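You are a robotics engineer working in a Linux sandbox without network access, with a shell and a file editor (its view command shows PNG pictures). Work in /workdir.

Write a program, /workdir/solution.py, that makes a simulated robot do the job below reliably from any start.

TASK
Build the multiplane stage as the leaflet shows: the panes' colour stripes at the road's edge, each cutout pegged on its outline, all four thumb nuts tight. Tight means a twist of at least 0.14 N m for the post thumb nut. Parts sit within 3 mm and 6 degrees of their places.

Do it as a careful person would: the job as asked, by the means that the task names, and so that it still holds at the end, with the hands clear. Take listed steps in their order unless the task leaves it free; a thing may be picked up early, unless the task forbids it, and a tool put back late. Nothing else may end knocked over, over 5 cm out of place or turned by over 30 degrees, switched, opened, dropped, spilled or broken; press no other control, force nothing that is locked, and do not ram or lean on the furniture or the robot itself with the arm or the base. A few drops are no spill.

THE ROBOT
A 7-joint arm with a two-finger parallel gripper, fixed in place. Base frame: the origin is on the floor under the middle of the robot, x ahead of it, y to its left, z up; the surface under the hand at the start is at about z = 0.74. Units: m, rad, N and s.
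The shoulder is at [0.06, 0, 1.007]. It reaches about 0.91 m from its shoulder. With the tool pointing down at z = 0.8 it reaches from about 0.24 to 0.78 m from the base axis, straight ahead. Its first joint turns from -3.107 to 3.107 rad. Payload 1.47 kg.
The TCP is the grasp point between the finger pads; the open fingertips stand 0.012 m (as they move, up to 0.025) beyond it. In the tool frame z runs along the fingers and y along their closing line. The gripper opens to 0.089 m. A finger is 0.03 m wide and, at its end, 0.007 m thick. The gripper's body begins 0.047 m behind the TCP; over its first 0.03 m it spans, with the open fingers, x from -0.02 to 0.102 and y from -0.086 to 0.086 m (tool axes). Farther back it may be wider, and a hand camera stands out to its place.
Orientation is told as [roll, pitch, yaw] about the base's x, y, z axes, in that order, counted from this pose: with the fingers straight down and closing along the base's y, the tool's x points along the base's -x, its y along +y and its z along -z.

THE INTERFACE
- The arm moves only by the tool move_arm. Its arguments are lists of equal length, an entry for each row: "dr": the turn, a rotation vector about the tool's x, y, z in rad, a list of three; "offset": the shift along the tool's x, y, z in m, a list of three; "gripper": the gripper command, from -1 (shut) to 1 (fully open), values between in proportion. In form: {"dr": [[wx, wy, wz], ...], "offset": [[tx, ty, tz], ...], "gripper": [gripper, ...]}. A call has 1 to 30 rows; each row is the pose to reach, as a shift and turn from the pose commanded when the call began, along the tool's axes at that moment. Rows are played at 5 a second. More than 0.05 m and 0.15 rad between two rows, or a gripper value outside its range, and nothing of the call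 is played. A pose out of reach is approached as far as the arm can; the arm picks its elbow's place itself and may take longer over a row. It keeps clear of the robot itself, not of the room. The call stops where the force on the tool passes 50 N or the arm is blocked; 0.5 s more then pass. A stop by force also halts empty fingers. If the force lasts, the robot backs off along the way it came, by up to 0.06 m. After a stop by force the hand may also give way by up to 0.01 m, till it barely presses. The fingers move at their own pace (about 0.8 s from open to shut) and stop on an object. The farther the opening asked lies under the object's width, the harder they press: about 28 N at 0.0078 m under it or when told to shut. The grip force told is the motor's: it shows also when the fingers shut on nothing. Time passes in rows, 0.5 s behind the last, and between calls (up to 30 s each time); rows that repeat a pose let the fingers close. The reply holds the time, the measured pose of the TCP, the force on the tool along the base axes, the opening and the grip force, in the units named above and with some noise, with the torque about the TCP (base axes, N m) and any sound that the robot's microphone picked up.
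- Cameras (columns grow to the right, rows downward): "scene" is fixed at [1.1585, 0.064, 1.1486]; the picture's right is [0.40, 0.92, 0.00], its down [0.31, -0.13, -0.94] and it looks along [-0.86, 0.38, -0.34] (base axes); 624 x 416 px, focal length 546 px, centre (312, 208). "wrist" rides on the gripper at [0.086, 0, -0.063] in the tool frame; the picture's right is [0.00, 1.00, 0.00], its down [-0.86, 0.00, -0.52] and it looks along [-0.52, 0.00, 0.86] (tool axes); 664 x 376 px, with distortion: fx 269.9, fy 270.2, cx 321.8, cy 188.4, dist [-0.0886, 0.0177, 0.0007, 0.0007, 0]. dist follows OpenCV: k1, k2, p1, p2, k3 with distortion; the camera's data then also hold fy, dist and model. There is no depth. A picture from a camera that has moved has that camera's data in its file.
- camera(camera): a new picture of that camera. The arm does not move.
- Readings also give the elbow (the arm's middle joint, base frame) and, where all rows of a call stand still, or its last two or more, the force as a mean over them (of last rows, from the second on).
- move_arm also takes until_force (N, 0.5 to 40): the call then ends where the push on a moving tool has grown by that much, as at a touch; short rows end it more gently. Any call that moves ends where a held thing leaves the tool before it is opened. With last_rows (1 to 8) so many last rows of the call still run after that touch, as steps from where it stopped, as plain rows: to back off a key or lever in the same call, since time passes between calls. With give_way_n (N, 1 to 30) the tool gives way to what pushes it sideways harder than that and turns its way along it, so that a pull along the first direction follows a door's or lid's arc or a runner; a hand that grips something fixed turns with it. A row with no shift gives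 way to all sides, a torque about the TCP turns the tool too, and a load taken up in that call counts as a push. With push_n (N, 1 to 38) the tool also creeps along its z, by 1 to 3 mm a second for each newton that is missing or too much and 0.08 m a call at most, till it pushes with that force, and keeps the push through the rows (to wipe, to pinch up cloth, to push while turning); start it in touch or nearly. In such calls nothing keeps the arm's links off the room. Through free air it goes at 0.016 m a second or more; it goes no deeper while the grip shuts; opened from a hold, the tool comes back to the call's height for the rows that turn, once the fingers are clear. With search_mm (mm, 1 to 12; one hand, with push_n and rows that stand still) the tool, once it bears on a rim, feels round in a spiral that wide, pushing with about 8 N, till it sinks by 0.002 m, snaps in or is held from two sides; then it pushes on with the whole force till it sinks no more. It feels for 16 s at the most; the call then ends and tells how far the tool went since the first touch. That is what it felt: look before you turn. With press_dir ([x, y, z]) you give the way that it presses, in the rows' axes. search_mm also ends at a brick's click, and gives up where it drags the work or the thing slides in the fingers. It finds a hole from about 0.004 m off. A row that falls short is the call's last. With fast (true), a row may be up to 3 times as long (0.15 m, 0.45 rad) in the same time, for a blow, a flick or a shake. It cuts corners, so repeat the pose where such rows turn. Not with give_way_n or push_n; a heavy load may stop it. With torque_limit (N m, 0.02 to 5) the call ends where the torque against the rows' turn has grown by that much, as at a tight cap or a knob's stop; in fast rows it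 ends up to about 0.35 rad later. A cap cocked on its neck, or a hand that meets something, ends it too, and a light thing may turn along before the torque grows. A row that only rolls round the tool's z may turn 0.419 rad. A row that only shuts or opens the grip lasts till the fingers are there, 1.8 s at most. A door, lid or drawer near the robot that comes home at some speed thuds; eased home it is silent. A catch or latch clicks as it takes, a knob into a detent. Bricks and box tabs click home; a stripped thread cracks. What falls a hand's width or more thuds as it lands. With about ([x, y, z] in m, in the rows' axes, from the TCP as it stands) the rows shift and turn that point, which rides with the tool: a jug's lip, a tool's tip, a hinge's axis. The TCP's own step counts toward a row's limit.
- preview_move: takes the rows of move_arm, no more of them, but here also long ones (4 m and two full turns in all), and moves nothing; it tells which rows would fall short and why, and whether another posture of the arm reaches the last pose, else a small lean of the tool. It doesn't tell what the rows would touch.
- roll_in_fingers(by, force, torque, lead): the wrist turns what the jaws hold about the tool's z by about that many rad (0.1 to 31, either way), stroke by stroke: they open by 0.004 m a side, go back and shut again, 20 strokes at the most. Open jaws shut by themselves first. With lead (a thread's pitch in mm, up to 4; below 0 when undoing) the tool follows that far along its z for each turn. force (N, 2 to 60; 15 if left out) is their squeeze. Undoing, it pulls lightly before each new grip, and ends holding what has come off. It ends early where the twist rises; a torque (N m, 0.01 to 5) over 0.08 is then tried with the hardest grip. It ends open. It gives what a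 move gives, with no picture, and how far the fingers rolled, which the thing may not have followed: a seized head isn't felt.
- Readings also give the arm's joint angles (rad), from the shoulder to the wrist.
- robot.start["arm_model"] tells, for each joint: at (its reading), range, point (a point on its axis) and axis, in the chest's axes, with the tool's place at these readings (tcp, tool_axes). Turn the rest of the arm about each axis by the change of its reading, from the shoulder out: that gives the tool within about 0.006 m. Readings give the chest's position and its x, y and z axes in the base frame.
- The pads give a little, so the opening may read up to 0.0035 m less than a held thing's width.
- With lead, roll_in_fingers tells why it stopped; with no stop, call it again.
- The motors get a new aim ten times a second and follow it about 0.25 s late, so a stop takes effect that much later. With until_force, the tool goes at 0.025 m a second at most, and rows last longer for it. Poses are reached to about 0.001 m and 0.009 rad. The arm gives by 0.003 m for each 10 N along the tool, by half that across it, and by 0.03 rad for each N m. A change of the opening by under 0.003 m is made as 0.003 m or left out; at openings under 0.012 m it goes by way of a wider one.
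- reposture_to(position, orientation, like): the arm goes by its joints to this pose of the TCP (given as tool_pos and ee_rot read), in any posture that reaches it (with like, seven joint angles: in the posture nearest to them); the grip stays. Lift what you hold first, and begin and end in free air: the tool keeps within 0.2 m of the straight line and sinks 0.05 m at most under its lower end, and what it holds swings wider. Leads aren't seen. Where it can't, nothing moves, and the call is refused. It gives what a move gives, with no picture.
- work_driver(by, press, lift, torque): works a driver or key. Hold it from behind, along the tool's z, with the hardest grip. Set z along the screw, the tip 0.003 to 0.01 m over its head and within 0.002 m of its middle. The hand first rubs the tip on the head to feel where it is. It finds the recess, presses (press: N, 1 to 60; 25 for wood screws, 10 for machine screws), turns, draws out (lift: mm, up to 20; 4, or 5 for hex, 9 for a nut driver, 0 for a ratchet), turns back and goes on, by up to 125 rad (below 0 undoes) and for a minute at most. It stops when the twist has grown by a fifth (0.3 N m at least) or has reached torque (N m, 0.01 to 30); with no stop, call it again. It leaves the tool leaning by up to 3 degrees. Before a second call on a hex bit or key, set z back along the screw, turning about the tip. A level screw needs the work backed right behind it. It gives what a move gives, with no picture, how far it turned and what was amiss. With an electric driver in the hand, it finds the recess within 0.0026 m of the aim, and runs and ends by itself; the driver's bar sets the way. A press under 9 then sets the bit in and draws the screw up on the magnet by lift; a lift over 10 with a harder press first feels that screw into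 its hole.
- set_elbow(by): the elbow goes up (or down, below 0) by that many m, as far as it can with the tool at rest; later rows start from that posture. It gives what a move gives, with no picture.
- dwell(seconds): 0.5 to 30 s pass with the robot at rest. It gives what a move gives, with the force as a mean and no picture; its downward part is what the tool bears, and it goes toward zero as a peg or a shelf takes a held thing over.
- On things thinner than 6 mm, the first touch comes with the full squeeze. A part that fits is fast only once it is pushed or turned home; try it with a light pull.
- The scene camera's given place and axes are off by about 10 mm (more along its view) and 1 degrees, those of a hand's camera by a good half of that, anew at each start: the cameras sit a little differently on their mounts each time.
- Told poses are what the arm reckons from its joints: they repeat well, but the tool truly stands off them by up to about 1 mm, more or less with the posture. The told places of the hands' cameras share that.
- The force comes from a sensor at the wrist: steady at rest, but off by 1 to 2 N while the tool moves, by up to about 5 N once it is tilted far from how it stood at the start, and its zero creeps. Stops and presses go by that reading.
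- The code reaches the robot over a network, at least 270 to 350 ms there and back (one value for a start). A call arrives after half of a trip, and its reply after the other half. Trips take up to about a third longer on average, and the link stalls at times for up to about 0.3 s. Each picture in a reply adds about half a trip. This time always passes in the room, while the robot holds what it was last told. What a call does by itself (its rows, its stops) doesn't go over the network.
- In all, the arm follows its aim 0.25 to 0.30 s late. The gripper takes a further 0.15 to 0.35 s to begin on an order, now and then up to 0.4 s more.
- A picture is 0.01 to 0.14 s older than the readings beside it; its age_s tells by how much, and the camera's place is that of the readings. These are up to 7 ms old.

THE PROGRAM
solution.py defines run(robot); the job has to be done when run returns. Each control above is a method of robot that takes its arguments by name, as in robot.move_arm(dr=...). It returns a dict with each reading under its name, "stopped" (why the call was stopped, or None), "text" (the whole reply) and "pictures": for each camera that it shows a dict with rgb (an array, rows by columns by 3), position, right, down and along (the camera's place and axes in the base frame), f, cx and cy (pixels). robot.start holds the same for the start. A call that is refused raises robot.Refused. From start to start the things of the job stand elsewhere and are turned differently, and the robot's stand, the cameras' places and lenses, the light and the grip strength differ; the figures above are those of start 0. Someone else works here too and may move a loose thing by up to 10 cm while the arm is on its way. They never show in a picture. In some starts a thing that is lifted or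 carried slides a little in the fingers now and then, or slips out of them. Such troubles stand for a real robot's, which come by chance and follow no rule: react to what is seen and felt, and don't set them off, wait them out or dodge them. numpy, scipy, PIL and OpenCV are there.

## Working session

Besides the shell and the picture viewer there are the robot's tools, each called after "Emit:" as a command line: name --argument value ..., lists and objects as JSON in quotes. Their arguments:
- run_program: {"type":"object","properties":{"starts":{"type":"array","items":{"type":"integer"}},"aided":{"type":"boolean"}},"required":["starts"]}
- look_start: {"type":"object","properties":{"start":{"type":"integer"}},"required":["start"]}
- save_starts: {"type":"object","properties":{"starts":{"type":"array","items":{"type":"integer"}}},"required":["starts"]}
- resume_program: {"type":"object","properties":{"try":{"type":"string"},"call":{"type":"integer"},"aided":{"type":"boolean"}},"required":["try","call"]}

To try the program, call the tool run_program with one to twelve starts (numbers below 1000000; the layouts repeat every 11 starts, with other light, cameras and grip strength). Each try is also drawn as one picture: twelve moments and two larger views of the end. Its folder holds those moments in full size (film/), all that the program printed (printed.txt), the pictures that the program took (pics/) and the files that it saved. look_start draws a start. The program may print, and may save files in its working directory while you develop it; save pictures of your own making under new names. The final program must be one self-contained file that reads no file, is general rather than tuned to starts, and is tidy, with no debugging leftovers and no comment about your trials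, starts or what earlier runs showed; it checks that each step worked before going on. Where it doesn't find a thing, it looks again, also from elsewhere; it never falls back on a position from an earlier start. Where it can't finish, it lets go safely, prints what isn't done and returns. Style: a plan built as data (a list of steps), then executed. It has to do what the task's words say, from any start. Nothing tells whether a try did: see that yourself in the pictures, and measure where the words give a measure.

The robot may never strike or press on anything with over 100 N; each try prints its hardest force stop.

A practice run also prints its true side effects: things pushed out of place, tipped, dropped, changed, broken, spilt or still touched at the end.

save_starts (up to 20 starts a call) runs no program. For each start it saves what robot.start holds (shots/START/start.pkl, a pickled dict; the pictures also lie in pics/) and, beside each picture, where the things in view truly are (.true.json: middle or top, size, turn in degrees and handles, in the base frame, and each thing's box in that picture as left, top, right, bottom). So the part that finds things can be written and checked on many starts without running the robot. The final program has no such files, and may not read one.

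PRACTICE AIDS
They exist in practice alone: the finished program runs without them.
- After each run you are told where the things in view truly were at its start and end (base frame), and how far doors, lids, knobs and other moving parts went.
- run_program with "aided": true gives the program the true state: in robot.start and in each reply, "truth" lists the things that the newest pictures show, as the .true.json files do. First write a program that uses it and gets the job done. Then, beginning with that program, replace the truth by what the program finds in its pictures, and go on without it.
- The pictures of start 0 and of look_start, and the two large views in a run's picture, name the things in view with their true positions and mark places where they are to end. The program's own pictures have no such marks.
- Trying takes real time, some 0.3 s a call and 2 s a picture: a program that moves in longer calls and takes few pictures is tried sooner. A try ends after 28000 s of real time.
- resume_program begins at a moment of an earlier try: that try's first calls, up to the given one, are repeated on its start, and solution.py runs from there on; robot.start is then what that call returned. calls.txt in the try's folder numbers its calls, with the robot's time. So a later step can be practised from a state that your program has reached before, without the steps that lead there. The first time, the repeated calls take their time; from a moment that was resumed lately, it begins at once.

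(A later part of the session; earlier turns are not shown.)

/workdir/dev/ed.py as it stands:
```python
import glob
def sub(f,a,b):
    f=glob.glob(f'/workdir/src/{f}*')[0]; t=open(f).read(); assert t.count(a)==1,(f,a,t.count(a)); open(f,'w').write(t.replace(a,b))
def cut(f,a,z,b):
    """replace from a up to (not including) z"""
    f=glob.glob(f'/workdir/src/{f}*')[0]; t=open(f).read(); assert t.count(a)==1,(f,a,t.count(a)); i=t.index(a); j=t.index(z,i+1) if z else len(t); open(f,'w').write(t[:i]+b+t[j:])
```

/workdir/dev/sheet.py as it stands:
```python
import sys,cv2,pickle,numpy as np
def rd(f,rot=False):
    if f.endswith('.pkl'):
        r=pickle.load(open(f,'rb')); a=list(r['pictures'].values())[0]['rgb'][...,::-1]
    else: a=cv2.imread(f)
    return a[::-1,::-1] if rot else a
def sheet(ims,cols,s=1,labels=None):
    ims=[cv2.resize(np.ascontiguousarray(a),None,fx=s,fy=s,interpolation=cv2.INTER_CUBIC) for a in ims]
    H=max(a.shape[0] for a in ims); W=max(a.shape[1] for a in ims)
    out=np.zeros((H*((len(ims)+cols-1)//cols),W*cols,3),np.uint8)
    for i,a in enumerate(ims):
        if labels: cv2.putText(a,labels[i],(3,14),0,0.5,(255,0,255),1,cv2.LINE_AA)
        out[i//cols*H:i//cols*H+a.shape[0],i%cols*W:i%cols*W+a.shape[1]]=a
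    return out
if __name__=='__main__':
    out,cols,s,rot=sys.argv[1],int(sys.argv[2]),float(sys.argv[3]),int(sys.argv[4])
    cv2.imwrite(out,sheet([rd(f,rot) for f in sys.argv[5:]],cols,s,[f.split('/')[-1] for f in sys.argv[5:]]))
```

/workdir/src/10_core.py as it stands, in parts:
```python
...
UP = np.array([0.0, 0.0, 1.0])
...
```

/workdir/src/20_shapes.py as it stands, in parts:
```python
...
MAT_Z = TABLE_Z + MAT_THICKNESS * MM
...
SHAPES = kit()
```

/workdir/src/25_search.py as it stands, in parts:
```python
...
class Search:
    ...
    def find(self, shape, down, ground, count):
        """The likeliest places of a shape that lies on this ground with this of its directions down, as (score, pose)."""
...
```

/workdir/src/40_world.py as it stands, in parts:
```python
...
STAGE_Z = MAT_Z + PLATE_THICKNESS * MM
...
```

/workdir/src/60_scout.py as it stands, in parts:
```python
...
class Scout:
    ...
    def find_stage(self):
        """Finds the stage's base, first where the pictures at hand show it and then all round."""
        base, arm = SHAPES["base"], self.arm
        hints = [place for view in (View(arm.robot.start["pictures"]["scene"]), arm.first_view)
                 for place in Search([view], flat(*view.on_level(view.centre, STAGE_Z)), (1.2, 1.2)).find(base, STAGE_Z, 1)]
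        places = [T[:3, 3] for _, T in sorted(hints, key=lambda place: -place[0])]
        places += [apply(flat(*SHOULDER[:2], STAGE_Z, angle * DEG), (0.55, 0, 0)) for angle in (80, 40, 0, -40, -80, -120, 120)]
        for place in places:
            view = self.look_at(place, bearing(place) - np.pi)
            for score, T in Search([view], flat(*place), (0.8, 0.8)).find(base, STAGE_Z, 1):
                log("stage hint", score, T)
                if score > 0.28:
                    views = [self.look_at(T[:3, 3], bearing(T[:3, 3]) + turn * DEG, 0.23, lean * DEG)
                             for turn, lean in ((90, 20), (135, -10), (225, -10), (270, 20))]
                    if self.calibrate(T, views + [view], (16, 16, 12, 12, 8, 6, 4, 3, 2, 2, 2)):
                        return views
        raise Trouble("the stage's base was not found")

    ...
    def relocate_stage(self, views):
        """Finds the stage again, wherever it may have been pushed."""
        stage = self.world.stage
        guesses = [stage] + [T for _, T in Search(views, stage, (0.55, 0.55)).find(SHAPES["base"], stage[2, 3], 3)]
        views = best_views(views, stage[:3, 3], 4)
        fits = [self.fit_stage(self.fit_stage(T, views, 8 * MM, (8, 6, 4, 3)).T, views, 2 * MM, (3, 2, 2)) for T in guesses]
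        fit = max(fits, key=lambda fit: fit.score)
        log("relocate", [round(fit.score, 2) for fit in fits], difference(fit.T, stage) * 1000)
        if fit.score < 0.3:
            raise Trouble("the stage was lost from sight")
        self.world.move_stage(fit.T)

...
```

Emit:
run_program --starts '[66,67,68,69,70,71,72,73,74,75,76]' --aided true

```text
start 66: the program crashed; ended at 3 s after 2 calls; force stops 0; side effects: none; picture: runs/015_start66/film.png
truly, at the start (base frame, m): tall riser middle [0.503, 0.392, 0.764], turned 9.0 degrees; tall riser middle [0.605, 0.37, 0.764], turned 0.0 degrees; pane with blue grips middle [0.555, 0.535, 0.765], turned 0.0 degrees; cloud cutout middle [0.357, 0.393, 0.758], turned 93.0 degrees; sun cutout middle [0.205, 0.323, 0.758], turned 0.0 degrees; medium riser middle [0.419, 0.34, 0.761], turned 175.0 degrees; medium riser middle [0.565, 0.37, 0.761], turned 0.0 degrees; pane with green grips middle [0.049, 0.344, 0.765], turned 170.0 degrees; house cutout middle [0.29, 0.323, 0.758], turned 0.0 degrees; tree cutout middle [0.205, 0.395, 0.758], turned 0.0 degrees; low riser middle [0.721, 0.486, 0.749], turned -28.0 degrees; low riser middle [0.645, 0.37, 0.758], turned 0.0 degrees; pane with purple grips middle [0.045, 0.535, 0.765], turned 0.0 degrees; skating cat cutout middle [0.375, 0.323, 0.758], turned 0.0 degrees; ramp cutout middle [0.289, 0.396, 0.758], turned 0.0 degrees; post thumb nut middle [0.184, 0.449, 0.755], turned -58.0 degrees
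truly, at the end (base frame, m): tall riser middle [0.503, 0.392, 0.764], turned 9.0 degrees; tall riser middle [0.605, 0.37, 0.764], turned 0.0 degrees; pane with blue grips middle [0.555, 0.535, 0.765], turned 0.0 degrees; cloud cutout middle [0.357, 0.393, 0.758], turned 93.0 degrees; sun cutout middle [0.205, 0.323, 0.758], turned 0.0 degrees; medium riser middle [0.419, 0.34, 0.761], turned 175.0 degrees; medium riser middle [0.565, 0.37, 0.761], turned 0.0 degrees; pane with green grips middle [0.049, 0.344, 0.765], turned 170.0 degrees; house cutout middle [0.29, 0.323, 0.758], turned 0.0 degrees; tree cutout middle [0.205, 0.395, 0.758], turned 0.0 degrees; low riser middle [0.721, 0.486, 0.749], turned -28.0 degrees; low riser middle [0.645, 0.37, 0.758], turned 0.0 degrees; pane with purple grips middle [0.045, 0.535, 0.765], turned 0.0 degrees; skating cat cutout middle [0.375, 0.323, 0.758], turned 0.0 degrees; ramp cutout middle [0.289, 0.396, 0.758], turned 0.0 degrees; post thumb nut middle [0.184, 0.449, 0.755], turned -58.0 degrees
Traceback (most recent call last):
  File "solution.py", line 2095, in run
    builder.first_survey()
    ~~~~~~~~~~~~~~~~~~~~^^
  File "solution.py", line 1593, in first_survey
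    close_views = self.find_stage()
  File "solution.py", line 1561, in find_stage
    for place in Search([view], flat(*view.on_level(view.centre, STAGE_Z)), (1.2, 1.2)).find(base, STAGE_Z, 1)]
                 ~~~~~~~~~~~~~~~~~~~~~~~~~~~~~~~~~~~~~~~~~~~~~~~~~~~~~~~~~~~~~~~~~~~~~~~~~~~^^^^^^^^^^^^^^^^^^
TypeError: Search.find() missing 1 required positional argument: 'count'

start 67: the program crashed; ended at 4 s after 2 calls; force stops 0; side effects: none; picture: runs/015_start67/film.png
truly, at the start (base frame, m): tall riser middle [0.704, 0.038, 0.764], turned -46.0 degrees; tall riser middle [0.78, -0.111, 0.755], turned 173.0 degrees; pane with blue grips middle [0.806, 0.163, 0.765], turned -45.0 degrees; cloud cutout middle [0.581, 0.192, 0.758], turned -45.0 degrees; sun cutout middle [0.388, 0.247, 0.756], turned -34.0 degrees; medium riser middle [0.612, 0.124, 0.761], turned -45.0 degrees; medium riser middle [0.901, 0.011, 0.752], turned -40.0 degrees; pane with green grips middle [0.292, 0.449, 0.765], turned -35.0 degrees; house cutout middle [0.465, 0.214, 0.758], turned 140.0 degrees; tree cutout middle [0.44, 0.307, 0.757], turned 158.0 degrees; low riser middle [0.633, 0.043, 0.758], turned -29.0 degrees; low riser middle [0.753, -0.018, 0.758], turned -45.0 degrees; pane with purple grips middle [0.445, 0.523, 0.765], turned -45.0 degrees; skating cat cutout middle [0.529, 0.14, 0.758], turned -45.0 degrees; ramp cutout middle [0.52, 0.252, 0.758], turned -45.0 degrees; post thumb nut middle [0.439, 0.395, 0.755], turned 22.0 degrees
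truly, at the end (base frame, m): tall riser middle [0.704, 0.038, 0.764], turned -46.0 degrees; tall riser middle [0.78, -0.111, 0.755], turned 173.0 degrees; pane with blue grips middle [0.806, 0.163, 0.765], turned -45.0 degrees; cloud cutout middle [0.581, 0.192, 0.758], turned -45.0 degrees; sun cutout middle [0.388, 0.247, 0.756], turned -34.0 degrees; medium riser middle [0.612, 0.124, 0.761], turned -45.0 degrees; medium riser middle [0.901, 0.011, 0.752], turned -40.0 degrees; pane with green grips middle [0.292, 0.449, 0.765], turned -35.0 degrees; house cutout middle [0.465, 0.214, 0.758], turned 140.0 degrees; tree cutout middle [0.44, 0.307, 0.757], turned 158.0 degrees; low riser middle [0.633, 0.043, 0.758], turned -29.0 degrees; low riser middle [0.753, -0.018, 0.758], turned -45.0 degrees; pane with purple grips middle [0.445, 0.523, 0.765], turned -45.0 degrees; skating cat cutout middle [0.529, 0.14, 0.758], turned -45.0 degrees; ramp cutout middle [0.52, 0.252, 0.758], turned -45.0 degrees; post thumb nut middle [0.439, 0.395, 0.755], turned 22.0 degrees
Traceback (most recent call last):
  File "solution.py", line 2095, in run
    builder.first_survey()
    ~~~~~~~~~~~~~~~~~~~~^^
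  File "solution.py", line 1593, in first_survey
    close_views = self.find_stage()
  File "solution.py", line 1561, in find_stage
    for place in Search([view], flat(*view.on_level(view.centre, STAGE_Z)), (1.2, 1.2)).find(base, STAGE_Z, 1)]
                 ~~~~~~~~~~~~~~~~~~~~~~~~~~~~~~~~~~~~~~~~~~~~~~~~~~~~~~~~~~~~~~~~~~~~~~~~~~~^^^^^^^^^^^^^^^^^^
TypeError: Search.find() missing 1 required positional argument: 'count'

start 68: the program crashed; ended at 3 s after 2 calls; force stops 0; side effects: none; picture: runs/015_start68/film.png
truly, at the start (base frame, m): tall riser middle [0.635, 0.37, 0.764], turned 0.0 degrees; tall riser middle [0.755, 0.37, 0.764], turned 0.0 degrees; pane with blue grips middle [0.744, 0.545, 0.765], turned 173.0 degrees; cloud cutout middle [0.525, 0.396, 0.758], turned 0.0 degrees; sun cutout middle [0.306, 0.27, 0.751], turned 101.0 degrees; medium riser middle [0.595, 0.37, 0.761], turned 0.0 degrees; medium riser middle [0.715, 0.37, 0.761], turned 0.0 degrees; pane with green grips middle [0.195, 0.365, 0.765], turned 0.0 degrees; house cutout middle [0.442, 0.282, 0.754], turned -29.0 degrees; tree cutout middle [0.355, 0.395, 0.758], turned 0.0 degrees; low riser middle [0.675, 0.37, 0.758], turned 0.0 degrees; low riser middle [0.862, 0.346, 0.754], turned -98.0 degrees; pane with purple grips middle [0.121, 0.582, 0.763], turned 76.0 degrees; skating cat cutout middle [0.526, 0.323, 0.758], turned 0.0 degrees; ramp cutout middle [0.439, 0.396, 0.758], turned 0.0 degrees; post thumb nut middle [0.296, 0.481, 0.755], turned -111.0 degrees
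truly, at the end (base frame, m): tall riser middle [0.635, 0.37, 0.764], turned 0.0 degrees; tall riser middle [0.755, 0.37, 0.764], turned 0.0 degrees; pane with blue grips middle [0.744, 0.545, 0.765], turned 173.0 degrees; cloud cutout middle [0.525, 0.396, 0.758], turned 0.0 degrees; sun cutout middle [0.306, 0.27, 0.751], turned 101.0 degrees; medium riser middle [0.595, 0.37, 0.761], turned 0.0 degrees; medium riser middle [0.715, 0.37, 0.761], turned 0.0 degrees; pane with green grips middle [0.195, 0.365, 0.765], turned 0.0 degrees; house cutout middle [0.442, 0.282, 0.754], turned -29.0 degrees; tree cutout middle [0.355, 0.395, 0.758], turned 0.0 degrees; low riser middle [0.675, 0.37, 0.758], turned 0.0 degrees; low riser middle [0.862, 0.346, 0.754], turned -98.0 degrees; pane with purple grips middle [0.121, 0.582, 0.763], turned 76.0 degrees; skating cat cutout middle [0.526, 0.323, 0.758], turned 0.0 degrees; ramp cutout middle [0.439, 0.396, 0.758], turned 0.0 degrees; post thumb nut middle [0.296, 0.481, 0.755], turned -111.0 degrees
Traceback (most recent call last):
  File "solution.py", line 2095, in run
    builder.first_survey()
    ~~~~~~~~~~~~~~~~~~~~^^
  File "solution.py", line 1593, in first_survey
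    close_views = self.find_stage()
  File "solution.py", line 1561, in find_stage
    for place in Search([view], flat(*view.on_level(view.centre, STAGE_Z)), (1.2, 1.2)).find(base, STAGE_Z, 1)]
                 ~~~~~~~~~~~~~~~~~~~~~~~~~~~~~~~~~~~~~~~~~~~~~~~~~~~~~~~~~~~~~~~~~~~~~~~~~~~^^^^^^^^^^^^^^^^^^
TypeError: Search.find() missing 1 required positional argument: 'count'

start 69: the program crashed; ended at 3 s after 2 calls; force stops 0; side effects: none; picture: runs/015_start69/film.png
truly, at the start (base frame, m): tall riser middle [0.535, 0.42, 0.764], turned 0.0 degrees; tall riser middle [0.655, 0.42, 0.764], turned 0.0 degrees; pane with blue grips middle [0.605, 0.585, 0.765], turned 0.0 degrees; cloud cutout middle [0.437, 0.47, 0.756], turned 139.0 degrees; sun cutout middle [0.239, 0.325, 0.748], turned 6.0 degrees; medium riser middle [0.495, 0.42, 0.761], turned 0.0 degrees; medium riser middle [0.615, 0.42, 0.761], turned 0.0 degrees; pane with green grips middle [0.095, 0.415, 0.765], turned 0.0 degrees; house cutout middle [0.308, 0.366, 0.756], turned 19.0 degrees; tree cutout middle [0.255, 0.445, 0.758], turned 0.0 degrees; low riser middle [0.575, 0.42, 0.758], turned 0.0 degrees; low riser middle [0.755, 0.439, 0.755], turned -88.0 degrees; pane with purple grips middle [0.095, 0.585, 0.765], turned 0.0 degrees; skating cat cutout middle [0.426, 0.373, 0.758], turned 0.0 degrees; ramp cutout middle [0.339, 0.446, 0.758], turned 0.0 degrees; post thumb nut middle [0.233, 0.532, 0.755], turned 0.0 degrees
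truly, at the end (base frame, m): tall riser middle [0.535, 0.42, 0.764], turned 0.0 degrees; tall riser middle [0.655, 0.42, 0.764], turned 0.0 degrees; pane with blue grips middle [0.605, 0.585, 0.765], turned 0.0 degrees; cloud cutout middle [0.437, 0.47, 0.756], turned 139.0 degrees; sun cutout middle [0.239, 0.325, 0.748], turned 6.0 degrees; medium riser middle [0.495, 0.42, 0.761], turned 0.0 degrees; medium riser middle [0.615, 0.42, 0.761], turned 0.0 degrees; pane with green grips middle [0.095, 0.415, 0.765], turned 0.0 degrees; house cutout middle [0.308, 0.366, 0.756], turned 19.0 degrees; tree cutout middle [0.255, 0.445, 0.758], turned 0.0 degrees; low riser middle [0.575, 0.42, 0.758], turned 0.0 degrees; low riser middle [0.755, 0.439, 0.755], turned -88.0 degrees; pane with purple grips middle [0.095, 0.585, 0.765], turned 0.0 degrees; skating cat cutout middle [0.426, 0.373, 0.758], turned 0.0 degrees; ramp cutout middle [0.339, 0.446, 0.758], turned 0.0 degrees; post thumb nut middle [0.233, 0.532, 0.755], turned 0.0 degrees
Traceback (most recent call last):
  File "solution.py", line 2095, in run
    builder.first_survey()
    ~~~~~~~~~~~~~~~~~~~~^^
  File "solution.py", line 1593, in first_survey
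    close_views = self.find_stage()
  File "solution.py", line 1561, in find_stage
    for place in Search([view], flat(*view.on_level(view.centre, STAGE_Z)), (1.2, 1.2)).find(base, STAGE_Z, 1)]
                 ~~~~~~~~~~~~~~~~~~~~~~~~~~~~~~~~~~~~~~~~~~~~~~~~~~~~~~~~~~~~~~~~~~~~~~~~~~~^^^^^^^^^^^^^^^^^^
TypeError: Search.find() missing 1 required positional argument: 'count'

start 70: the program crashed; ended at 3 s after 2 calls; force stops 0; side effects: none; picture: runs/015_start70/film.png
truly, at the start (base frame, m): tall riser middle [0.488, -0.452, 0.755], turned 119.0 degrees; tall riser middle [0.52, -0.305, 0.764], turned -90.0 degrees; pane with blue grips middle [0.685, -0.255, 0.765], turned -90.0 degrees; cloud cutout middle [0.569, -0.051, 0.755], turned -28.0 degrees; sun cutout middle [0.465, 0.066, 0.756], turned -21.0 degrees; medium riser middle [0.459, -0.141, 0.761], turned 72.0 degrees; medium riser middle [0.52, -0.265, 0.761], turned -90.0 degrees; pane with green grips middle [0.515, 0.255, 0.765], turned -90.0 degrees; house cutout middle [0.473, 0.01, 0.758], turned -90.0 degrees; tree cutout middle [0.545, 0.095, 0.758], turned -90.0 degrees; low riser middle [0.52, -0.225, 0.758], turned -90.0 degrees; low riser middle [0.461, -0.35, 0.758], turned 85.0 degrees; pane with purple grips middle [0.685, 0.255, 0.765], turned -90.0 degrees; skating cat cutout middle [0.473, -0.076, 0.758], turned -90.0 degrees; ramp cutout middle [0.546, 0.011, 0.758], turned -90.0 degrees; post thumb nut middle [0.632, 0.117, 0.755], turned -90.0 degrees
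truly, at the end (base frame, m): tall riser middle [0.488, -0.452, 0.755], turned 119.0 degrees; tall riser middle [0.52, -0.305, 0.764], turned -90.0 degrees; pane with blue grips middle [0.685, -0.255, 0.765], turned -90.0 degrees; cloud cutout middle [0.569, -0.051, 0.755], turned -28.0 degrees; sun cutout middle [0.465, 0.066, 0.756], turned -21.0 degrees; medium riser middle [0.459, -0.141, 0.761], turned 72.0 degrees; medium riser middle [0.52, -0.265, 0.761], turned -90.0 degrees; pane with green grips middle [0.515, 0.255, 0.765], turned -90.0 degrees; house cutout middle [0.473, 0.01, 0.758], turned -90.0 degrees; tree cutout middle [0.545, 0.095, 0.758], turned -90.0 degrees; low riser middle [0.52, -0.225, 0.758], turned -90.0 degrees; low riser middle [0.461, -0.35, 0.758], turned 85.0 degrees; pane with purple grips middle [0.685, 0.255, 0.765], turned -90.0 degrees; skating cat cutout middle [0.473, -0.076, 0.758], turned -90.0 degrees; ramp cutout middle [0.546, 0.011, 0.758], turned -90.0 degrees; post thumb nut middle [0.632, 0.117, 0.755], turned -90.0 degrees
Traceback (most recent call last):
  File "solution.py", line 2095, in run
    builder.first_survey()
    ~~~~~~~~~~~~~~~~~~~~^^
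  File "solution.py", line 1593, in first_survey
    close_views = self.find_stage()
  File "solution.py", line 1561, in find_stage
    for place in Search([view], flat(*view.on_level(view.centre, STAGE_Z)), (1.2, 1.2)).find(base, STAGE_Z, 1)]
                 ~~~~~~~~~~~~~~~~~~~~~~~~~~~~~~~~~~~~~~~~~~~~~~~~~~~~~~~~~~~~~~~~~~~~~~~~~~~^^^^^^^^^^^^^^^^^^
TypeError: Search.find() missing 1 required positional argument: 'count'

start 71: the program crashed; ended at 3 s after 2 calls; force stops 0; side effects: none; picture: runs/015_start71/film.png
truly, at the start (base frame, m): tall riser middle [0.535, 0.37, 0.764], turned 0.0 degrees; tall riser middle [0.655, 0.37, 0.764], turned 0.0 degrees; pane with blue grips middle [0.605, 0.535, 0.765], turned 0.0 degrees; cloud cutout middle [0.434, 0.418, 0.757], turned -102.0 degrees; sun cutout middle [0.252, 0.295, 0.756], turned 170.0 degrees; medium riser middle [0.495, 0.37, 0.761], turned 0.0 degrees; medium riser middle [0.62, 0.394, 0.761], turned 3.0 degrees; pane with green grips middle [-0.002, 0.345, 0.762], turned -166.0 degrees; house cutout middle [0.34, 0.323, 0.758], turned 0.0 degrees; tree cutout middle [0.226, 0.362, 0.755], turned -167.0 degrees; low riser middle [0.575, 0.37, 0.758], turned 0.0 degrees; low riser middle [0.803, 0.395, 0.749], turned -151.0 degrees; pane with purple grips middle [0.095, 0.535, 0.765], turned 0.0 degrees; skating cat cutout middle [0.426, 0.323, 0.758], turned 0.0 degrees; ramp cutout middle [0.339, 0.396, 0.758], turned 0.0 degrees; post thumb nut middle [0.239, 0.493, 0.755], turned 160.0 degrees
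truly, at the end (base frame, m): tall riser middle [0.535, 0.37, 0.764], turned 0.0 degrees; tall riser middle [0.655, 0.37, 0.764], turned 0.0 degrees; pane with blue grips middle [0.605, 0.535, 0.765], turned 0.0 degrees; cloud cutout middle [0.434, 0.418, 0.757], turned -102.0 degrees; sun cutout middle [0.252, 0.295, 0.756], turned 170.0 degrees; medium riser middle [0.495, 0.37, 0.761], turned 0.0 degrees; medium riser middle [0.62, 0.394, 0.761], turned 3.0 degrees; pane with green grips middle [-0.002, 0.345, 0.762], turned -166.0 degrees; house cutout middle [0.34, 0.323, 0.758], turned 0.0 degrees; tree cutout middle [0.226, 0.362, 0.755], turned -167.0 degrees; low riser middle [0.575, 0.37, 0.758], turned 0.0 degrees; low riser middle [0.803, 0.395, 0.749], turned -151.0 degrees; pane with purple grips middle [0.095, 0.535, 0.765], turned 0.0 degrees; skating cat cutout middle [0.426, 0.323, 0.758], turned 0.0 degrees; ramp cutout middle [0.339, 0.396, 0.758], turned 0.0 degrees; post thumb nut middle [0.239, 0.493, 0.755], turned 160.0 degrees
Traceback (most recent call last):
  File "solution.py", line 2095, in run
    builder.first_survey()
    ~~~~~~~~~~~~~~~~~~~~^^
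  File "solution.py", line 1593, in first_survey
    close_views = self.find_stage()
  File "solution.py", line 1561, in find_stage
    for place in Search([view], flat(*view.on_level(view.centre, STAGE_Z)), (1.2, 1.2)).find(base, STAGE_Z, 1)]
                 ~~~~~~~~~~~~~~~~~~~~~~~~~~~~~~~~~~~~~~~~~~~~~~~~~~~~~~~~~~~~~~~~~~~~~~~~~~~^^^^^^^^^^^^^^^^^^
TypeError: Search.find() missing 1 required positional argument: 'count'

start 72: the program crashed; ended at 3 s after 2 calls; force stops 0; side effects: none; picture: runs/015_start72/film.png
truly, at the start (base frame, m): tall riser middle [0.51, 0.507, 0.764], turned -172.0 degrees; tall riser middle [0.655, 0.37, 0.764], turned 0.0 degrees; pane with blue grips middle [0.703, 0.538, 0.762], turned 179.0 degrees; cloud cutout middle [0.425, 0.396, 0.758], turned 0.0 degrees; sun cutout middle [0.19, 0.29, 0.756], turned -30.0 degrees; medium riser middle [0.495, 0.37, 0.761], turned 0.0 degrees; medium riser middle [0.615, 0.37, 0.761], turned 0.0 degrees; pane with green grips middle [0.021, 0.394, 0.765], turned 175.0 degrees; house cutout middle [0.322, 0.271, 0.75], turned 99.0 degrees; tree cutout middle [0.21, 0.371, 0.755], turned -91.0 degrees; low riser middle [0.575, 0.37, 0.758], turned 0.0 degrees; low riser middle [0.733, 0.372, 0.756], turned -138.0 degrees; pane with purple grips middle [0.095, 0.535, 0.765], turned 0.0 degrees; skating cat cutout middle [0.426, 0.323, 0.758], turned 0.0 degrees; ramp cutout middle [0.317, 0.381, 0.757], turned -43.0 degrees; post thumb nut middle [0.221, 0.424, 0.755], turned -14.0 degrees
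truly, at the end (base frame, m): tall riser middle [0.51, 0.507, 0.764], turned -172.0 degrees; tall riser middle [0.655, 0.37, 0.764], turned 0.0 degrees; pane with blue grips middle [0.703, 0.538, 0.762], turned 179.0 degrees; cloud cutout middle [0.425, 0.396, 0.758], turned 0.0 degrees; sun cutout middle [0.19, 0.29, 0.756], turned -30.0 degrees; medium riser middle [0.495, 0.37, 0.761], turned 0.0 degrees; medium riser middle [0.615, 0.37, 0.761], turned 0.0 degrees; pane with green grips middle [0.021, 0.394, 0.765], turned 175.0 degrees; house cutout middle [0.322, 0.271, 0.75], turned 99.0 degrees; tree cutout middle [0.21, 0.371, 0.755], turned -91.0 degrees; low riser middle [0.575, 0.37, 0.758], turned 0.0 degrees; low riser middle [0.733, 0.372, 0.756], turned -138.0 degrees; pane with purple grips middle [0.095, 0.535, 0.765], turned 0.0 degrees; skating cat cutout middle [0.426, 0.323, 0.758], turned 0.0 degrees; ramp cutout middle [0.317, 0.381, 0.757], turned -43.0 degrees; post thumb nut middle [0.221, 0.424, 0.755], turned -14.0 degrees
Traceback (most recent call last):
  File "solution.py", line 2095, in run
    builder.first_survey()
    ~~~~~~~~~~~~~~~~~~~~^^
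  File "solution.py", line 1593, in first_survey
    close_views = self.find_stage()
  File "solution.py", line 1561, in find_stage
    for place in Search([view], flat(*view.on_level(view.centre, STAGE_Z)), (1.2, 1.2)).find(base, STAGE_Z, 1)]
                 ~~~~~~~~~~~~~~~~~~~~~~~~~~~~~~~~~~~~~~~~~~~~~~~~~~~~~~~~~~~~~~~~~~~~~~~~~~~^^^^^^^^^^^^^^^^^^
TypeError: Search.find() missing 1 required positional argument: 'count'

start 73: the program crashed; ended at 3 s after 2 calls; force stops 0; side effects: none; picture: runs/015_start73/film.png
truly, at the start (base frame, m): tall riser middle [0.485, 0.42, 0.764], turned 0.0 degrees; tall riser middle [0.751, 0.41, 0.755], turned 19.0 degrees; pane with blue grips middle [0.555, 0.585, 0.765], turned 0.0 degrees; cloud cutout middle [0.375, 0.446, 0.758], turned 0.0 degrees; sun cutout middle [0.18, 0.326, 0.751], turned 21.0 degrees; medium riser middle [0.445, 0.42, 0.761], turned 0.0 degrees; medium riser middle [0.565, 0.42, 0.761], turned 0.0 degrees; pane with green grips middle [0.025, 0.415, 0.765], turned -174.0 degrees; house cutout middle [0.276, 0.314, 0.747], turned -136.0 degrees; tree cutout middle [0.182, 0.422, 0.755], turned 120.0 degrees; low riser middle [0.525, 0.42, 0.758], turned 0.0 degrees; low riser middle [0.645, 0.42, 0.758], turned 0.0 degrees; pane with purple grips middle [0.045, 0.585, 0.765], turned 0.0 degrees; skating cat cutout middle [0.376, 0.373, 0.758], turned 0.0 degrees; ramp cutout middle [0.289, 0.446, 0.758], turned 0.0 degrees; post thumb nut middle [0.183, 0.532, 0.755], turned 0.0 degrees
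truly, at the end (base frame, m): tall riser middle [0.485, 0.42, 0.764], turned 0.0 degrees; tall riser middle [0.751, 0.41, 0.755], turned 19.0 degrees; pane with blue grips middle [0.555, 0.585, 0.765], turned 0.0 degrees; cloud cutout middle [0.375, 0.446, 0.758], turned 0.0 degrees; sun cutout middle [0.18, 0.326, 0.751], turned 21.0 degrees; medium riser middle [0.445, 0.42, 0.761], turned 0.0 degrees; medium riser middle [0.565, 0.42, 0.761], turned 0.0 degrees; pane with green grips middle [0.025, 0.415, 0.765], turned -174.0 degrees; house cutout middle [0.276, 0.314, 0.747], turned -136.0 degrees; tree cutout middle [0.182, 0.422, 0.755], turned 120.0 degrees; low riser middle [0.525, 0.42, 0.758], turned 0.0 degrees; low riser middle [0.645, 0.42, 0.758], turned 0.0 degrees; pane with purple grips middle [0.045, 0.585, 0.765], turned 0.0 degrees; skating cat cutout middle [0.376, 0.373, 0.758], turned 0.0 degrees; ramp cutout middle [0.289, 0.446, 0.758], turned 0.0 degrees; post thumb nut middle [0.183, 0.532, 0.755], turned 0.0 degrees
Traceback (most recent call last):
  File "solution.py", line 2095, in run
    builder.first_survey()
    ~~~~~~~~~~~~~~~~~~~~^^
  File "solution.py", line 1593, in first_survey
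    close_views = self.find_stage()
  File "solution.py", line 1561, in find_stage
    for place in Search([view], flat(*view.on_level(view.centre, STAGE_Z)), (1.2, 1.2)).find(base, STAGE_Z, 1)]
                 ~~~~~~~~~~~~~~~~~~~~~~~~~~~~~~~~~~~~~~~~~~~~~~~~~~~~~~~~~~~~~~~~~~~~~~~~~~~^^^^^^^^^^^^^^^^^^
TypeError: Search.find() missing 1 required positional argument: 'count'

start 74: the program crashed; ended at 3 s after 2 calls; force stops 0; side effects: none; picture: runs/015_start74/film.png
truly, at the start (base frame, m): tall riser middle [0.32, -0.485, 0.764], turned -90.0 degrees; tall riser middle [0.332, -0.755, 0.755], turned 77.0 degrees; pane with blue grips middle [0.485, -0.555, 0.765], turned -90.0 degrees; cloud cutout middle [0.347, -0.375, 0.758], turned -90.0 degrees; sun cutout middle [0.269, -0.23, 0.757], turned -105.0 degrees; medium riser middle [0.32, -0.445, 0.761], turned -90.0 degrees; medium riser middle [0.286, -0.581, 0.761], turned -70.0 degrees; pane with green grips middle [0.315, -0.045, 0.765], turned -90.0 degrees; house cutout middle [0.273, -0.29, 0.758], turned -90.0 degrees; tree cutout middle [0.368, -0.22, 0.757], turned -101.0 degrees; low riser middle [0.32, -0.525, 0.758], turned -90.0 degrees; low riser middle [0.32, -0.645, 0.758], turned -90.0 degrees; pane with purple grips middle [0.485, 0.036, 0.764], turned 92.0 degrees; skating cat cutout middle [0.273, -0.376, 0.758], turned -90.0 degrees; ramp cutout middle [0.346, -0.289, 0.758], turned -90.0 degrees; post thumb nut middle [0.432, -0.183, 0.755], turned -90.0 degrees
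truly, at the end (base frame, m): tall riser middle [0.32, -0.485, 0.764], turned -90.0 degrees; tall riser middle [0.332, -0.755, 0.755], turned 77.0 degrees; pane with blue grips middle [0.485, -0.555, 0.765], turned -90.0 degrees; cloud cutout middle [0.347, -0.375, 0.758], turned -90.0 degrees; sun cutout middle [0.269, -0.23, 0.757], turned -105.0 degrees; medium riser middle [0.32, -0.445, 0.761], turned -90.0 degrees; medium riser middle [0.286, -0.581, 0.761], turned -70.0 degrees; pane with green grips middle [0.315, -0.045, 0.765], turned -90.0 degrees; house cutout middle [0.273, -0.29, 0.758], turned -90.0 degrees; tree cutout middle [0.368, -0.22, 0.757], turned -101.0 degrees; low riser middle [0.32, -0.525, 0.758], turned -90.0 degrees; low riser middle [0.32, -0.645, 0.758], turned -90.0 degrees; pane with purple grips middle [0.485, 0.036, 0.764], turned 92.0 degrees; skating cat cutout middle [0.273, -0.376, 0.758], turned -90.0 degrees; ramp cutout middle [0.346, -0.289, 0.758], turned -90.0 degrees; post thumb nut middle [0.432, -0.183, 0.755], turned -90.0 degrees
Traceback (most recent call last):
  File "solution.py", line 2095, in run
    builder.first_survey()
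    ~~~~~~~~~~~~~~~~~~~~^^
  File "solution.py", line 1593, in first_survey
    close_views = self.find_stage()
  File "solution.py", line 1561, in find_stage
    for place in Search([view], flat(*view.on_level(view.centre, STAGE_Z)), (1.2, 1.2)).find(base, STAGE_Z, 1)]
                 ~~~~~~~~~~~~~~~~~~~~~~~~~~~~~~~~~~~~~~~~~~~~~~~~~~~~~~~~~~~~~~~~~~~~~~~~~~~^^^^^^^^^^^^^^^^^^
TypeError: Search.find() missing 1 required positional argument: 'count'

start 75: the program crashed; ended at 3 s after 2 calls; force stops 0; side effects: none; picture: runs/015_start75/film.png
truly, at the start (base frame, m): tall riser middle [0.535, 0.42, 0.764], turned 0.0 degrees; tall riser middle [0.735, 0.467, 0.762], turned 70.0 degrees; pane with blue grips middle [0.605, 0.585, 0.765], turned 0.0 degrees; cloud cutout middle [0.408, 0.466, 0.755], turned -1.0 degrees; sun cutout middle [0.248, 0.323, 0.747], turned -13.0 degrees; medium riser middle [0.479, 0.414, 0.761], turned -176.0 degrees; medium riser middle [0.615, 0.42, 0.761], turned 0.0 degrees; pane with green grips middle [0.095, 0.415, 0.765], turned 0.0 degrees; house cutout middle [0.338, 0.326, 0.752], turned -53.0 degrees; tree cutout middle [0.255, 0.445, 0.758], turned 0.0 degrees; low riser middle [0.575, 0.42, 0.758], turned 0.0 degrees; low riser middle [0.802, 0.361, 0.749], turned 119.0 degrees; pane with purple grips middle [0.095, 0.585, 0.765], turned 0.0 degrees; skating cat cutout middle [0.426, 0.373, 0.758], turned 0.0 degrees; ramp cutout middle [0.339, 0.446, 0.758], turned 0.0 degrees; post thumb nut middle [0.238, 0.501, 0.755], turned -96.0 degrees
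truly, at the end (base frame, m): tall riser middle [0.535, 0.42, 0.764], turned 0.0 degrees; tall riser middle [0.735, 0.467, 0.762], turned 70.0 degrees; pane with blue grips middle [0.605, 0.585, 0.765], turned 0.0 degrees; cloud cutout middle [0.408, 0.466, 0.755], turned -1.0 degrees; sun cutout middle [0.248, 0.323, 0.747], turned -13.0 degrees; medium riser middle [0.479, 0.414, 0.761], turned -176.0 degrees; medium riser middle [0.615, 0.42, 0.761], turned 0.0 degrees; pane with green grips middle [0.095, 0.415, 0.765], turned 0.0 degrees; house cutout middle [0.338, 0.326, 0.752], turned -53.0 degrees; tree cutout middle [0.255, 0.445, 0.758], turned 0.0 degrees; low riser middle [0.575, 0.42, 0.758], turned 0.0 degrees; low riser middle [0.802, 0.361, 0.749], turned 119.0 degrees; pane with purple grips middle [0.095, 0.585, 0.765], turned 0.0 degrees; skating cat cutout middle [0.426, 0.373, 0.758], turned 0.0 degrees; ramp cutout middle [0.339, 0.446, 0.758], turned 0.0 degrees; post thumb nut middle [0.238, 0.501, 0.755], turned -96.0 degrees
Traceback (most recent call last):
  File "solution.py", line 2095, in run
    builder.first_survey()
    ~~~~~~~~~~~~~~~~~~~~^^
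  File "solution.py", line 1593, in first_survey
    close_views = self.find_stage()
  File "solution.py", line 1561, in find_stage
    for place in Search([view], flat(*view.on_level(view.centre, STAGE_Z)), (1.2, 1.2)).find(base, STAGE_Z, 1)]
                 ~~~~~~~~~~~~~~~~~~~~~~~~~~~~~~~~~~~~~~~~~~~~~~~~~~~~~~~~~~~~~~~~~~~~~~~~~~~^^^^^^^^^^^^^^^^^^
TypeError: Search.find() missing 1 required positional argument: 'count'

start 76: the program crashed; ended at 3 s after 2 calls; force stops 0; side effects: none; picture: runs/015_start76/film.png
truly, at the start (base frame, m): tall riser middle [0.535, 0.37, 0.764], turned 0.0 degrees; tall riser middle [0.655, 0.37, 0.764], turned 0.0 degrees; pane with blue grips middle [0.605, 0.535, 0.765], turned 0.0 degrees; cloud cutout middle [0.425, 0.396, 0.758], turned 0.0 degrees; sun cutout middle [0.255, 0.277, 0.751], turned 62.0 degrees; medium riser middle [0.495, 0.37, 0.761], turned 0.0 degrees; medium riser middle [0.615, 0.37, 0.761], turned 0.0 degrees; pane with green grips middle [0.095, 0.365, 0.765], turned 0.0 degrees; house cutout middle [0.338, 0.294, 0.756], turned -116.0 degrees; tree cutout middle [0.255, 0.395, 0.758], turned 0.0 degrees; low riser middle [0.575, 0.37, 0.758], turned 0.0 degrees; low riser middle [0.741, 0.399, 0.755], turned -154.0 degrees; pane with purple grips middle [0.057, 0.548, 0.763], turned -84.0 degrees; skating cat cutout middle [0.426, 0.323, 0.758], turned 0.0 degrees; ramp cutout middle [0.339, 0.396, 0.758], turned 0.0 degrees; post thumb nut middle [0.233, 0.482, 0.755], turned 0.0 degrees
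truly, at the end (base frame, m): tall riser middle [0.535, 0.37, 0.764], turned 0.0 degrees; tall riser middle [0.655, 0.37, 0.764], turned 0.0 degrees; pane with blue grips middle [0.605, 0.535, 0.765], turned 0.0 degrees; cloud cutout middle [0.425, 0.396, 0.758], turned 0.0 degrees; sun cutout middle [0.255, 0.277, 0.751], turned 62.0 degrees; medium riser middle [0.495, 0.37, 0.761], turned 0.0 degrees; medium riser middle [0.615, 0.37, 0.761], turned 0.0 degrees; pane with green grips middle [0.095, 0.365, 0.765], turned 0.0 degrees; house cutout middle [0.338, 0.294, 0.756], turned -116.0 degrees; tree cutout middle [0.255, 0.395, 0.758], turned 0.0 degrees; low riser middle [0.575, 0.37, 0.758], turned 0.0 degrees; low riser middle [0.741, 0.399, 0.755], turned -154.0 degrees; pane with purple grips middle [0.057, 0.548, 0.763], turned -84.0 degrees; skating cat cutout middle [0.426, 0.323, 0.758], turned 0.0 degrees; ramp cutout middle [0.339, 0.396, 0.758], turned 0.0 degrees; post thumb nut middle [0.233, 0.482, 0.755], turned 0.0 degrees
Traceback (most recent call last):
  File "solution.py", line 2095, in run
    builder.first_survey()
    ~~~~~~~~~~~~~~~~~~~~^^
  File "solution.py", line 1593, in first_survey
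    close_views = self.find_stage()
  File "solution.py", line 1561, in find_stage
    for place in Search([view], flat(*view.on_level(view.centre, STAGE_Z)), (1.2, 1.2)).find(base, STAGE_Z, 1)]
                 ~~~~~~~~~~~~~~~~~~~~~~~~~~~~~~~~~~~~~~~~~~~~~~~~~~~~~~~~~~~~~~~~~~~~~~~~~~~^^^^^^^^^^^^^^^^^^
TypeError: Search.find() missing 1 required positional argument: 'count'
```

```bash
cd /workdir/dev; cat common.py; python - <<'E'
from ed import *
sub('60',".find(base, STAGE_Z, 1)]",".find(base, -UP, MAT_Z, 1)]")
sub('60',".find(base, STAGE_Z, 1):",".find(base, -UP, MAT_Z, 1):")
sub('60',""".find(SHAPES["base"], stage[2, 3], 3)]""",""".find(SHAPES["base"], -UP, MAT_Z, 3)]""")
E
grep -h "roll" /workdir/runs/013_start*/log.txt | head -8 | cut -c1-250; grep -h "lower" /workdir/runs/013_start*/log.txt | head -3 | cut -c1-250;  grep -h "TROUBLE" /workdir/runs/01[0-4]_start*/log.txt | cut -d' ' -f3- | sed 's/^p[0-9]* //' | sort | uniq -c | sort -rn | head -20
```

```text
import sys,pickle,glob,json,os
import numpy as np,cv2
np.set_printoptions(precision=4,suppress=True,linewidth=160)
def src(*names):
    g={}
    for f in sorted(glob.glob('/workdir/src/*.py')):
        if not names or os.path.basename(f)[:2] in names: exec(compile(open(f).read(),f,'exec'),g)
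    g.pop('__builtins__'); 
    import builtins; g['__builtins__']=builtins
    return g
def pic(f):
    if f.endswith('.pkl'):
        r=pickle.load(open(f,'rb')); return r['pictures'].get('wrist') or r['pictures']['scene']
    p=json.load(open(f[:-4]+'.json')); p['rgb']=cv2.imread(f)[...,::-1].copy(); return p
def overlay(view,items,s=2,crop=None):
    im=cv2.resize(np.clip(view.image,0,255).astype(np.uint8)[...,::-1],None,fx=s,fy=s,interpolation=cv2.INTER_CUBIC); allp=[]
    for e,T in items:
        i,p,o=e.seen(T,view); allp.append(p)
        for u,v in (p+0.5)*s-0.5: cv2.circle(im,(int(u*16),int(v*16)),12,(255,0,255),-1,cv2.LINE_AA,4)
    if crop:
        p=np.vstack(allp); c=((p.min(0)+p.max(0))/2*s).astype(int) if len(p) else np.array([332*s,188*s],int)
        w,h=crop; im=cv2.copyMakeBorder(im,h,h,w,w,0); im=im[c[1]+h//2:c[1]+h//2+h,c[0]+w//2:c[0]+w//2+w]
    return im
def rect(view,T,w,h,res):
    u,v=np.meshgrid((np.arange(int(round(w/res)))+.5)*res-w/2,h/2-(np.arange(int(round(h/res)))+.5)*res)
    P=np.stack([u,v,0*u],-1)*1e-3@T[:3,:3].T+T[:3,3]; uv=view.project(P)
    return view.sample(uv,how=cv2.INTER_CUBIC),view.shows(P,uv)
def ruler(im,w,h,res,step=10,lines=False):
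    im=np.ascontiguousarray(np.clip(im,0,255).astype(np.uint8)[...,::-1])
    for k in range(-50,51):
        x=int(round((k*step+w/2)/res-.5)); y=int(round((h/2-k*step)/res-.5))
        if 0<=x<im.shape[1]: cv2.line(im,(x,0),(x,8),(255,0,255),1); cv2.putText(im,str(k*step),(x-8,20),0,0.35,(255,0,255),1)
        if 0<=y<im.shape[0]: cv2.line(im,(0,y),(8,y),(255,0,255),1); cv2.putText(im,str(k*step),(10,y+4),0,0.35,(255,0,255),1)
    return im
from sheet import sheet
1134 p162 roll [-0.3 -1.0 5.4 -7.6 -2.3 -2568.8] clock: 1134.5 | tool_pos: [0.2263, 0.4719, 0.8732] | ee_rot: [0.004, 0.0, 1.88] | ft_force: [-0.3, 1.0, -0.5] | mean force: [-0.29, 0.91, -0.53] | ft_torque: [-0.12, -0.02, 0.03] | opening: 0.032 | gra
1184 p163 roll [0.2 -1.3 4.1 -8.8 9.8 -2018.5] clock: 1184.9 | tool_pos: [0.2264, 0.4717, 0.8717] | ee_rot: [0.002, -0.014, 2.43] | ft_force: [-0.3, 0.7, 0.3] | mean force: [-0.42, 0.83, 0.34] | ft_torque: [-0.08, -0.03, 0.03] | opening: 0.032 | gras
1234 p164 roll [0.5 -1.4 2.5 14.7 16.5 -1447.0] clock: 1234.3 | tool_pos: [0.2269, 0.471, 0.87] | ee_rot: [-0.021, -0.009, 3.001] | ft_force: [-0.5, 1.0, -0.4] | mean force: [-0.42, 0.96, -0.38] | ft_torque: [-0.12, -0.05, 0.03] | opening: 0.032 | gr
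1259 p165 roll [-0.1 0.0 2.5 28.8 0.8 28.3] clock: 1259.7 | tool_pos: [0.2263, 0.4715, 0.8699] | ee_rot: [-0.01, 0.023, -1.805] | ft_force: [-0.8, 0.7, -0.3] | mean force: [-0.78, 0.71, -0.31] | ft_torque: [-0.08, -0.1, 0.03] | opening: 0.0317 | gras
1336 p171 roll [0.1 1.2 3.2 -8.4 3.5 -2584.3] clock: 1336.9 | tool_pos: [0.375, 0.5685, 0.8713] | ee_rot: [0.009, -0.003, 1.869] | ft_force: [-0.9, 0.7, -0.2] | mean force: [-1.07, 0.09, 0.0] | ft_torque: [-0.08, -0.12, 0.03] | opening: 0.0317 | gras
1385 p172 roll [-0.8 -0.5 2.0 -8.1 12.8 -2017.1] clock: 1385.4 | tool_pos: [0.3743, 0.5677, 0.8704] | ee_rot: [0.004, -0.014, 2.435] | ft_force: [-0.9, 0.9, 0.0] | mean force: [-0.82, 0.73, -0.12] | ft_torque: [-0.1, -0.11, 0.03] | opening: 0.0295 | 
1443 p173 roll [-0.6 -0.6 0.2 -4.1 26.2 -944.0] clock: 1443.4 | tool_pos: [0.3742, 0.5674, 0.8687] | ee_rot: [-0.014, -0.023, -2.773] | ft_force: [-0.7, 0.7, -0.2] | mean force: [-0.69, 0.58, -0.25] | ft_torque: [-0.07, -0.08, 0.03] | opening: 0.0301
1518 p179 roll [-0.4 0.2 2.3 8.2 7.2 -2580.6] clock: 1518.0 | tool_pos: [0.2258, 0.5676, 0.8716] | ee_rot: [-0.009, -0.002, 1.874] | ft_force: [-0.9, 0.6, -0.2] | mean force: [-0.85, 0.57, -0.18] | ft_torque: [-0.06, -0.11, 0.03] | opening: 0.0295 | 
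  86 p16 lower False 0.504 [0.4 -0.1 -0.5] [0.02, 0.06, 0.01]
  88 p16 lower True 8.9 [0.1 -0.2 0.3] [0.02, 0.01, 0.01]
  89 p16 lower True 8.9 [0.0 0.0 -0.4] [0.02, 0.01, 0.01]
     16 TROUBLE there's no way to grip the thumb nut
      9 TROUBLE the medium riser can't be seated as it is held
      8 TROUBLE the arm fell short
      8 TROUBLE stopped in row 5: the held thing left the tool; the commanded pose is now the measured one
      7 TROUBLE there's no way to grip the sun
      6 TROUBLE the low riser lies otherwise than it seemed
      5 TROUBLE the sun doesn't sit in the fingers as it should
      4 TROUBLE the sun lies otherwise than it seemed
      4 TROUBLE the grip on the thumb nut failed
      3 TROUBLE the thumb nut isn't where it was
      2 TROUBLE the thumb nut doesn't sit in the fingers as it should
      2 TROUBLE the medium riser would not go into its seat
      2 TROUBLE stopped in row 6: the held thing left the tool; the commanded pose is now the measured one
      2 TROUBLE something is in the way of the thumb nut
      1 TROUBLE the thumb nut slipped out of the fingers
      1 TROUBLE the thumb nut lies otherwise than it seemed
      1 TROUBLE the tall riser slipped out of the fingers
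      1 TROUBLE the sun isn't where it was
      1 TROUBLE the sun can't be seated as it is held
      1 TROUBLE the house lies otherwise than it seemed
```

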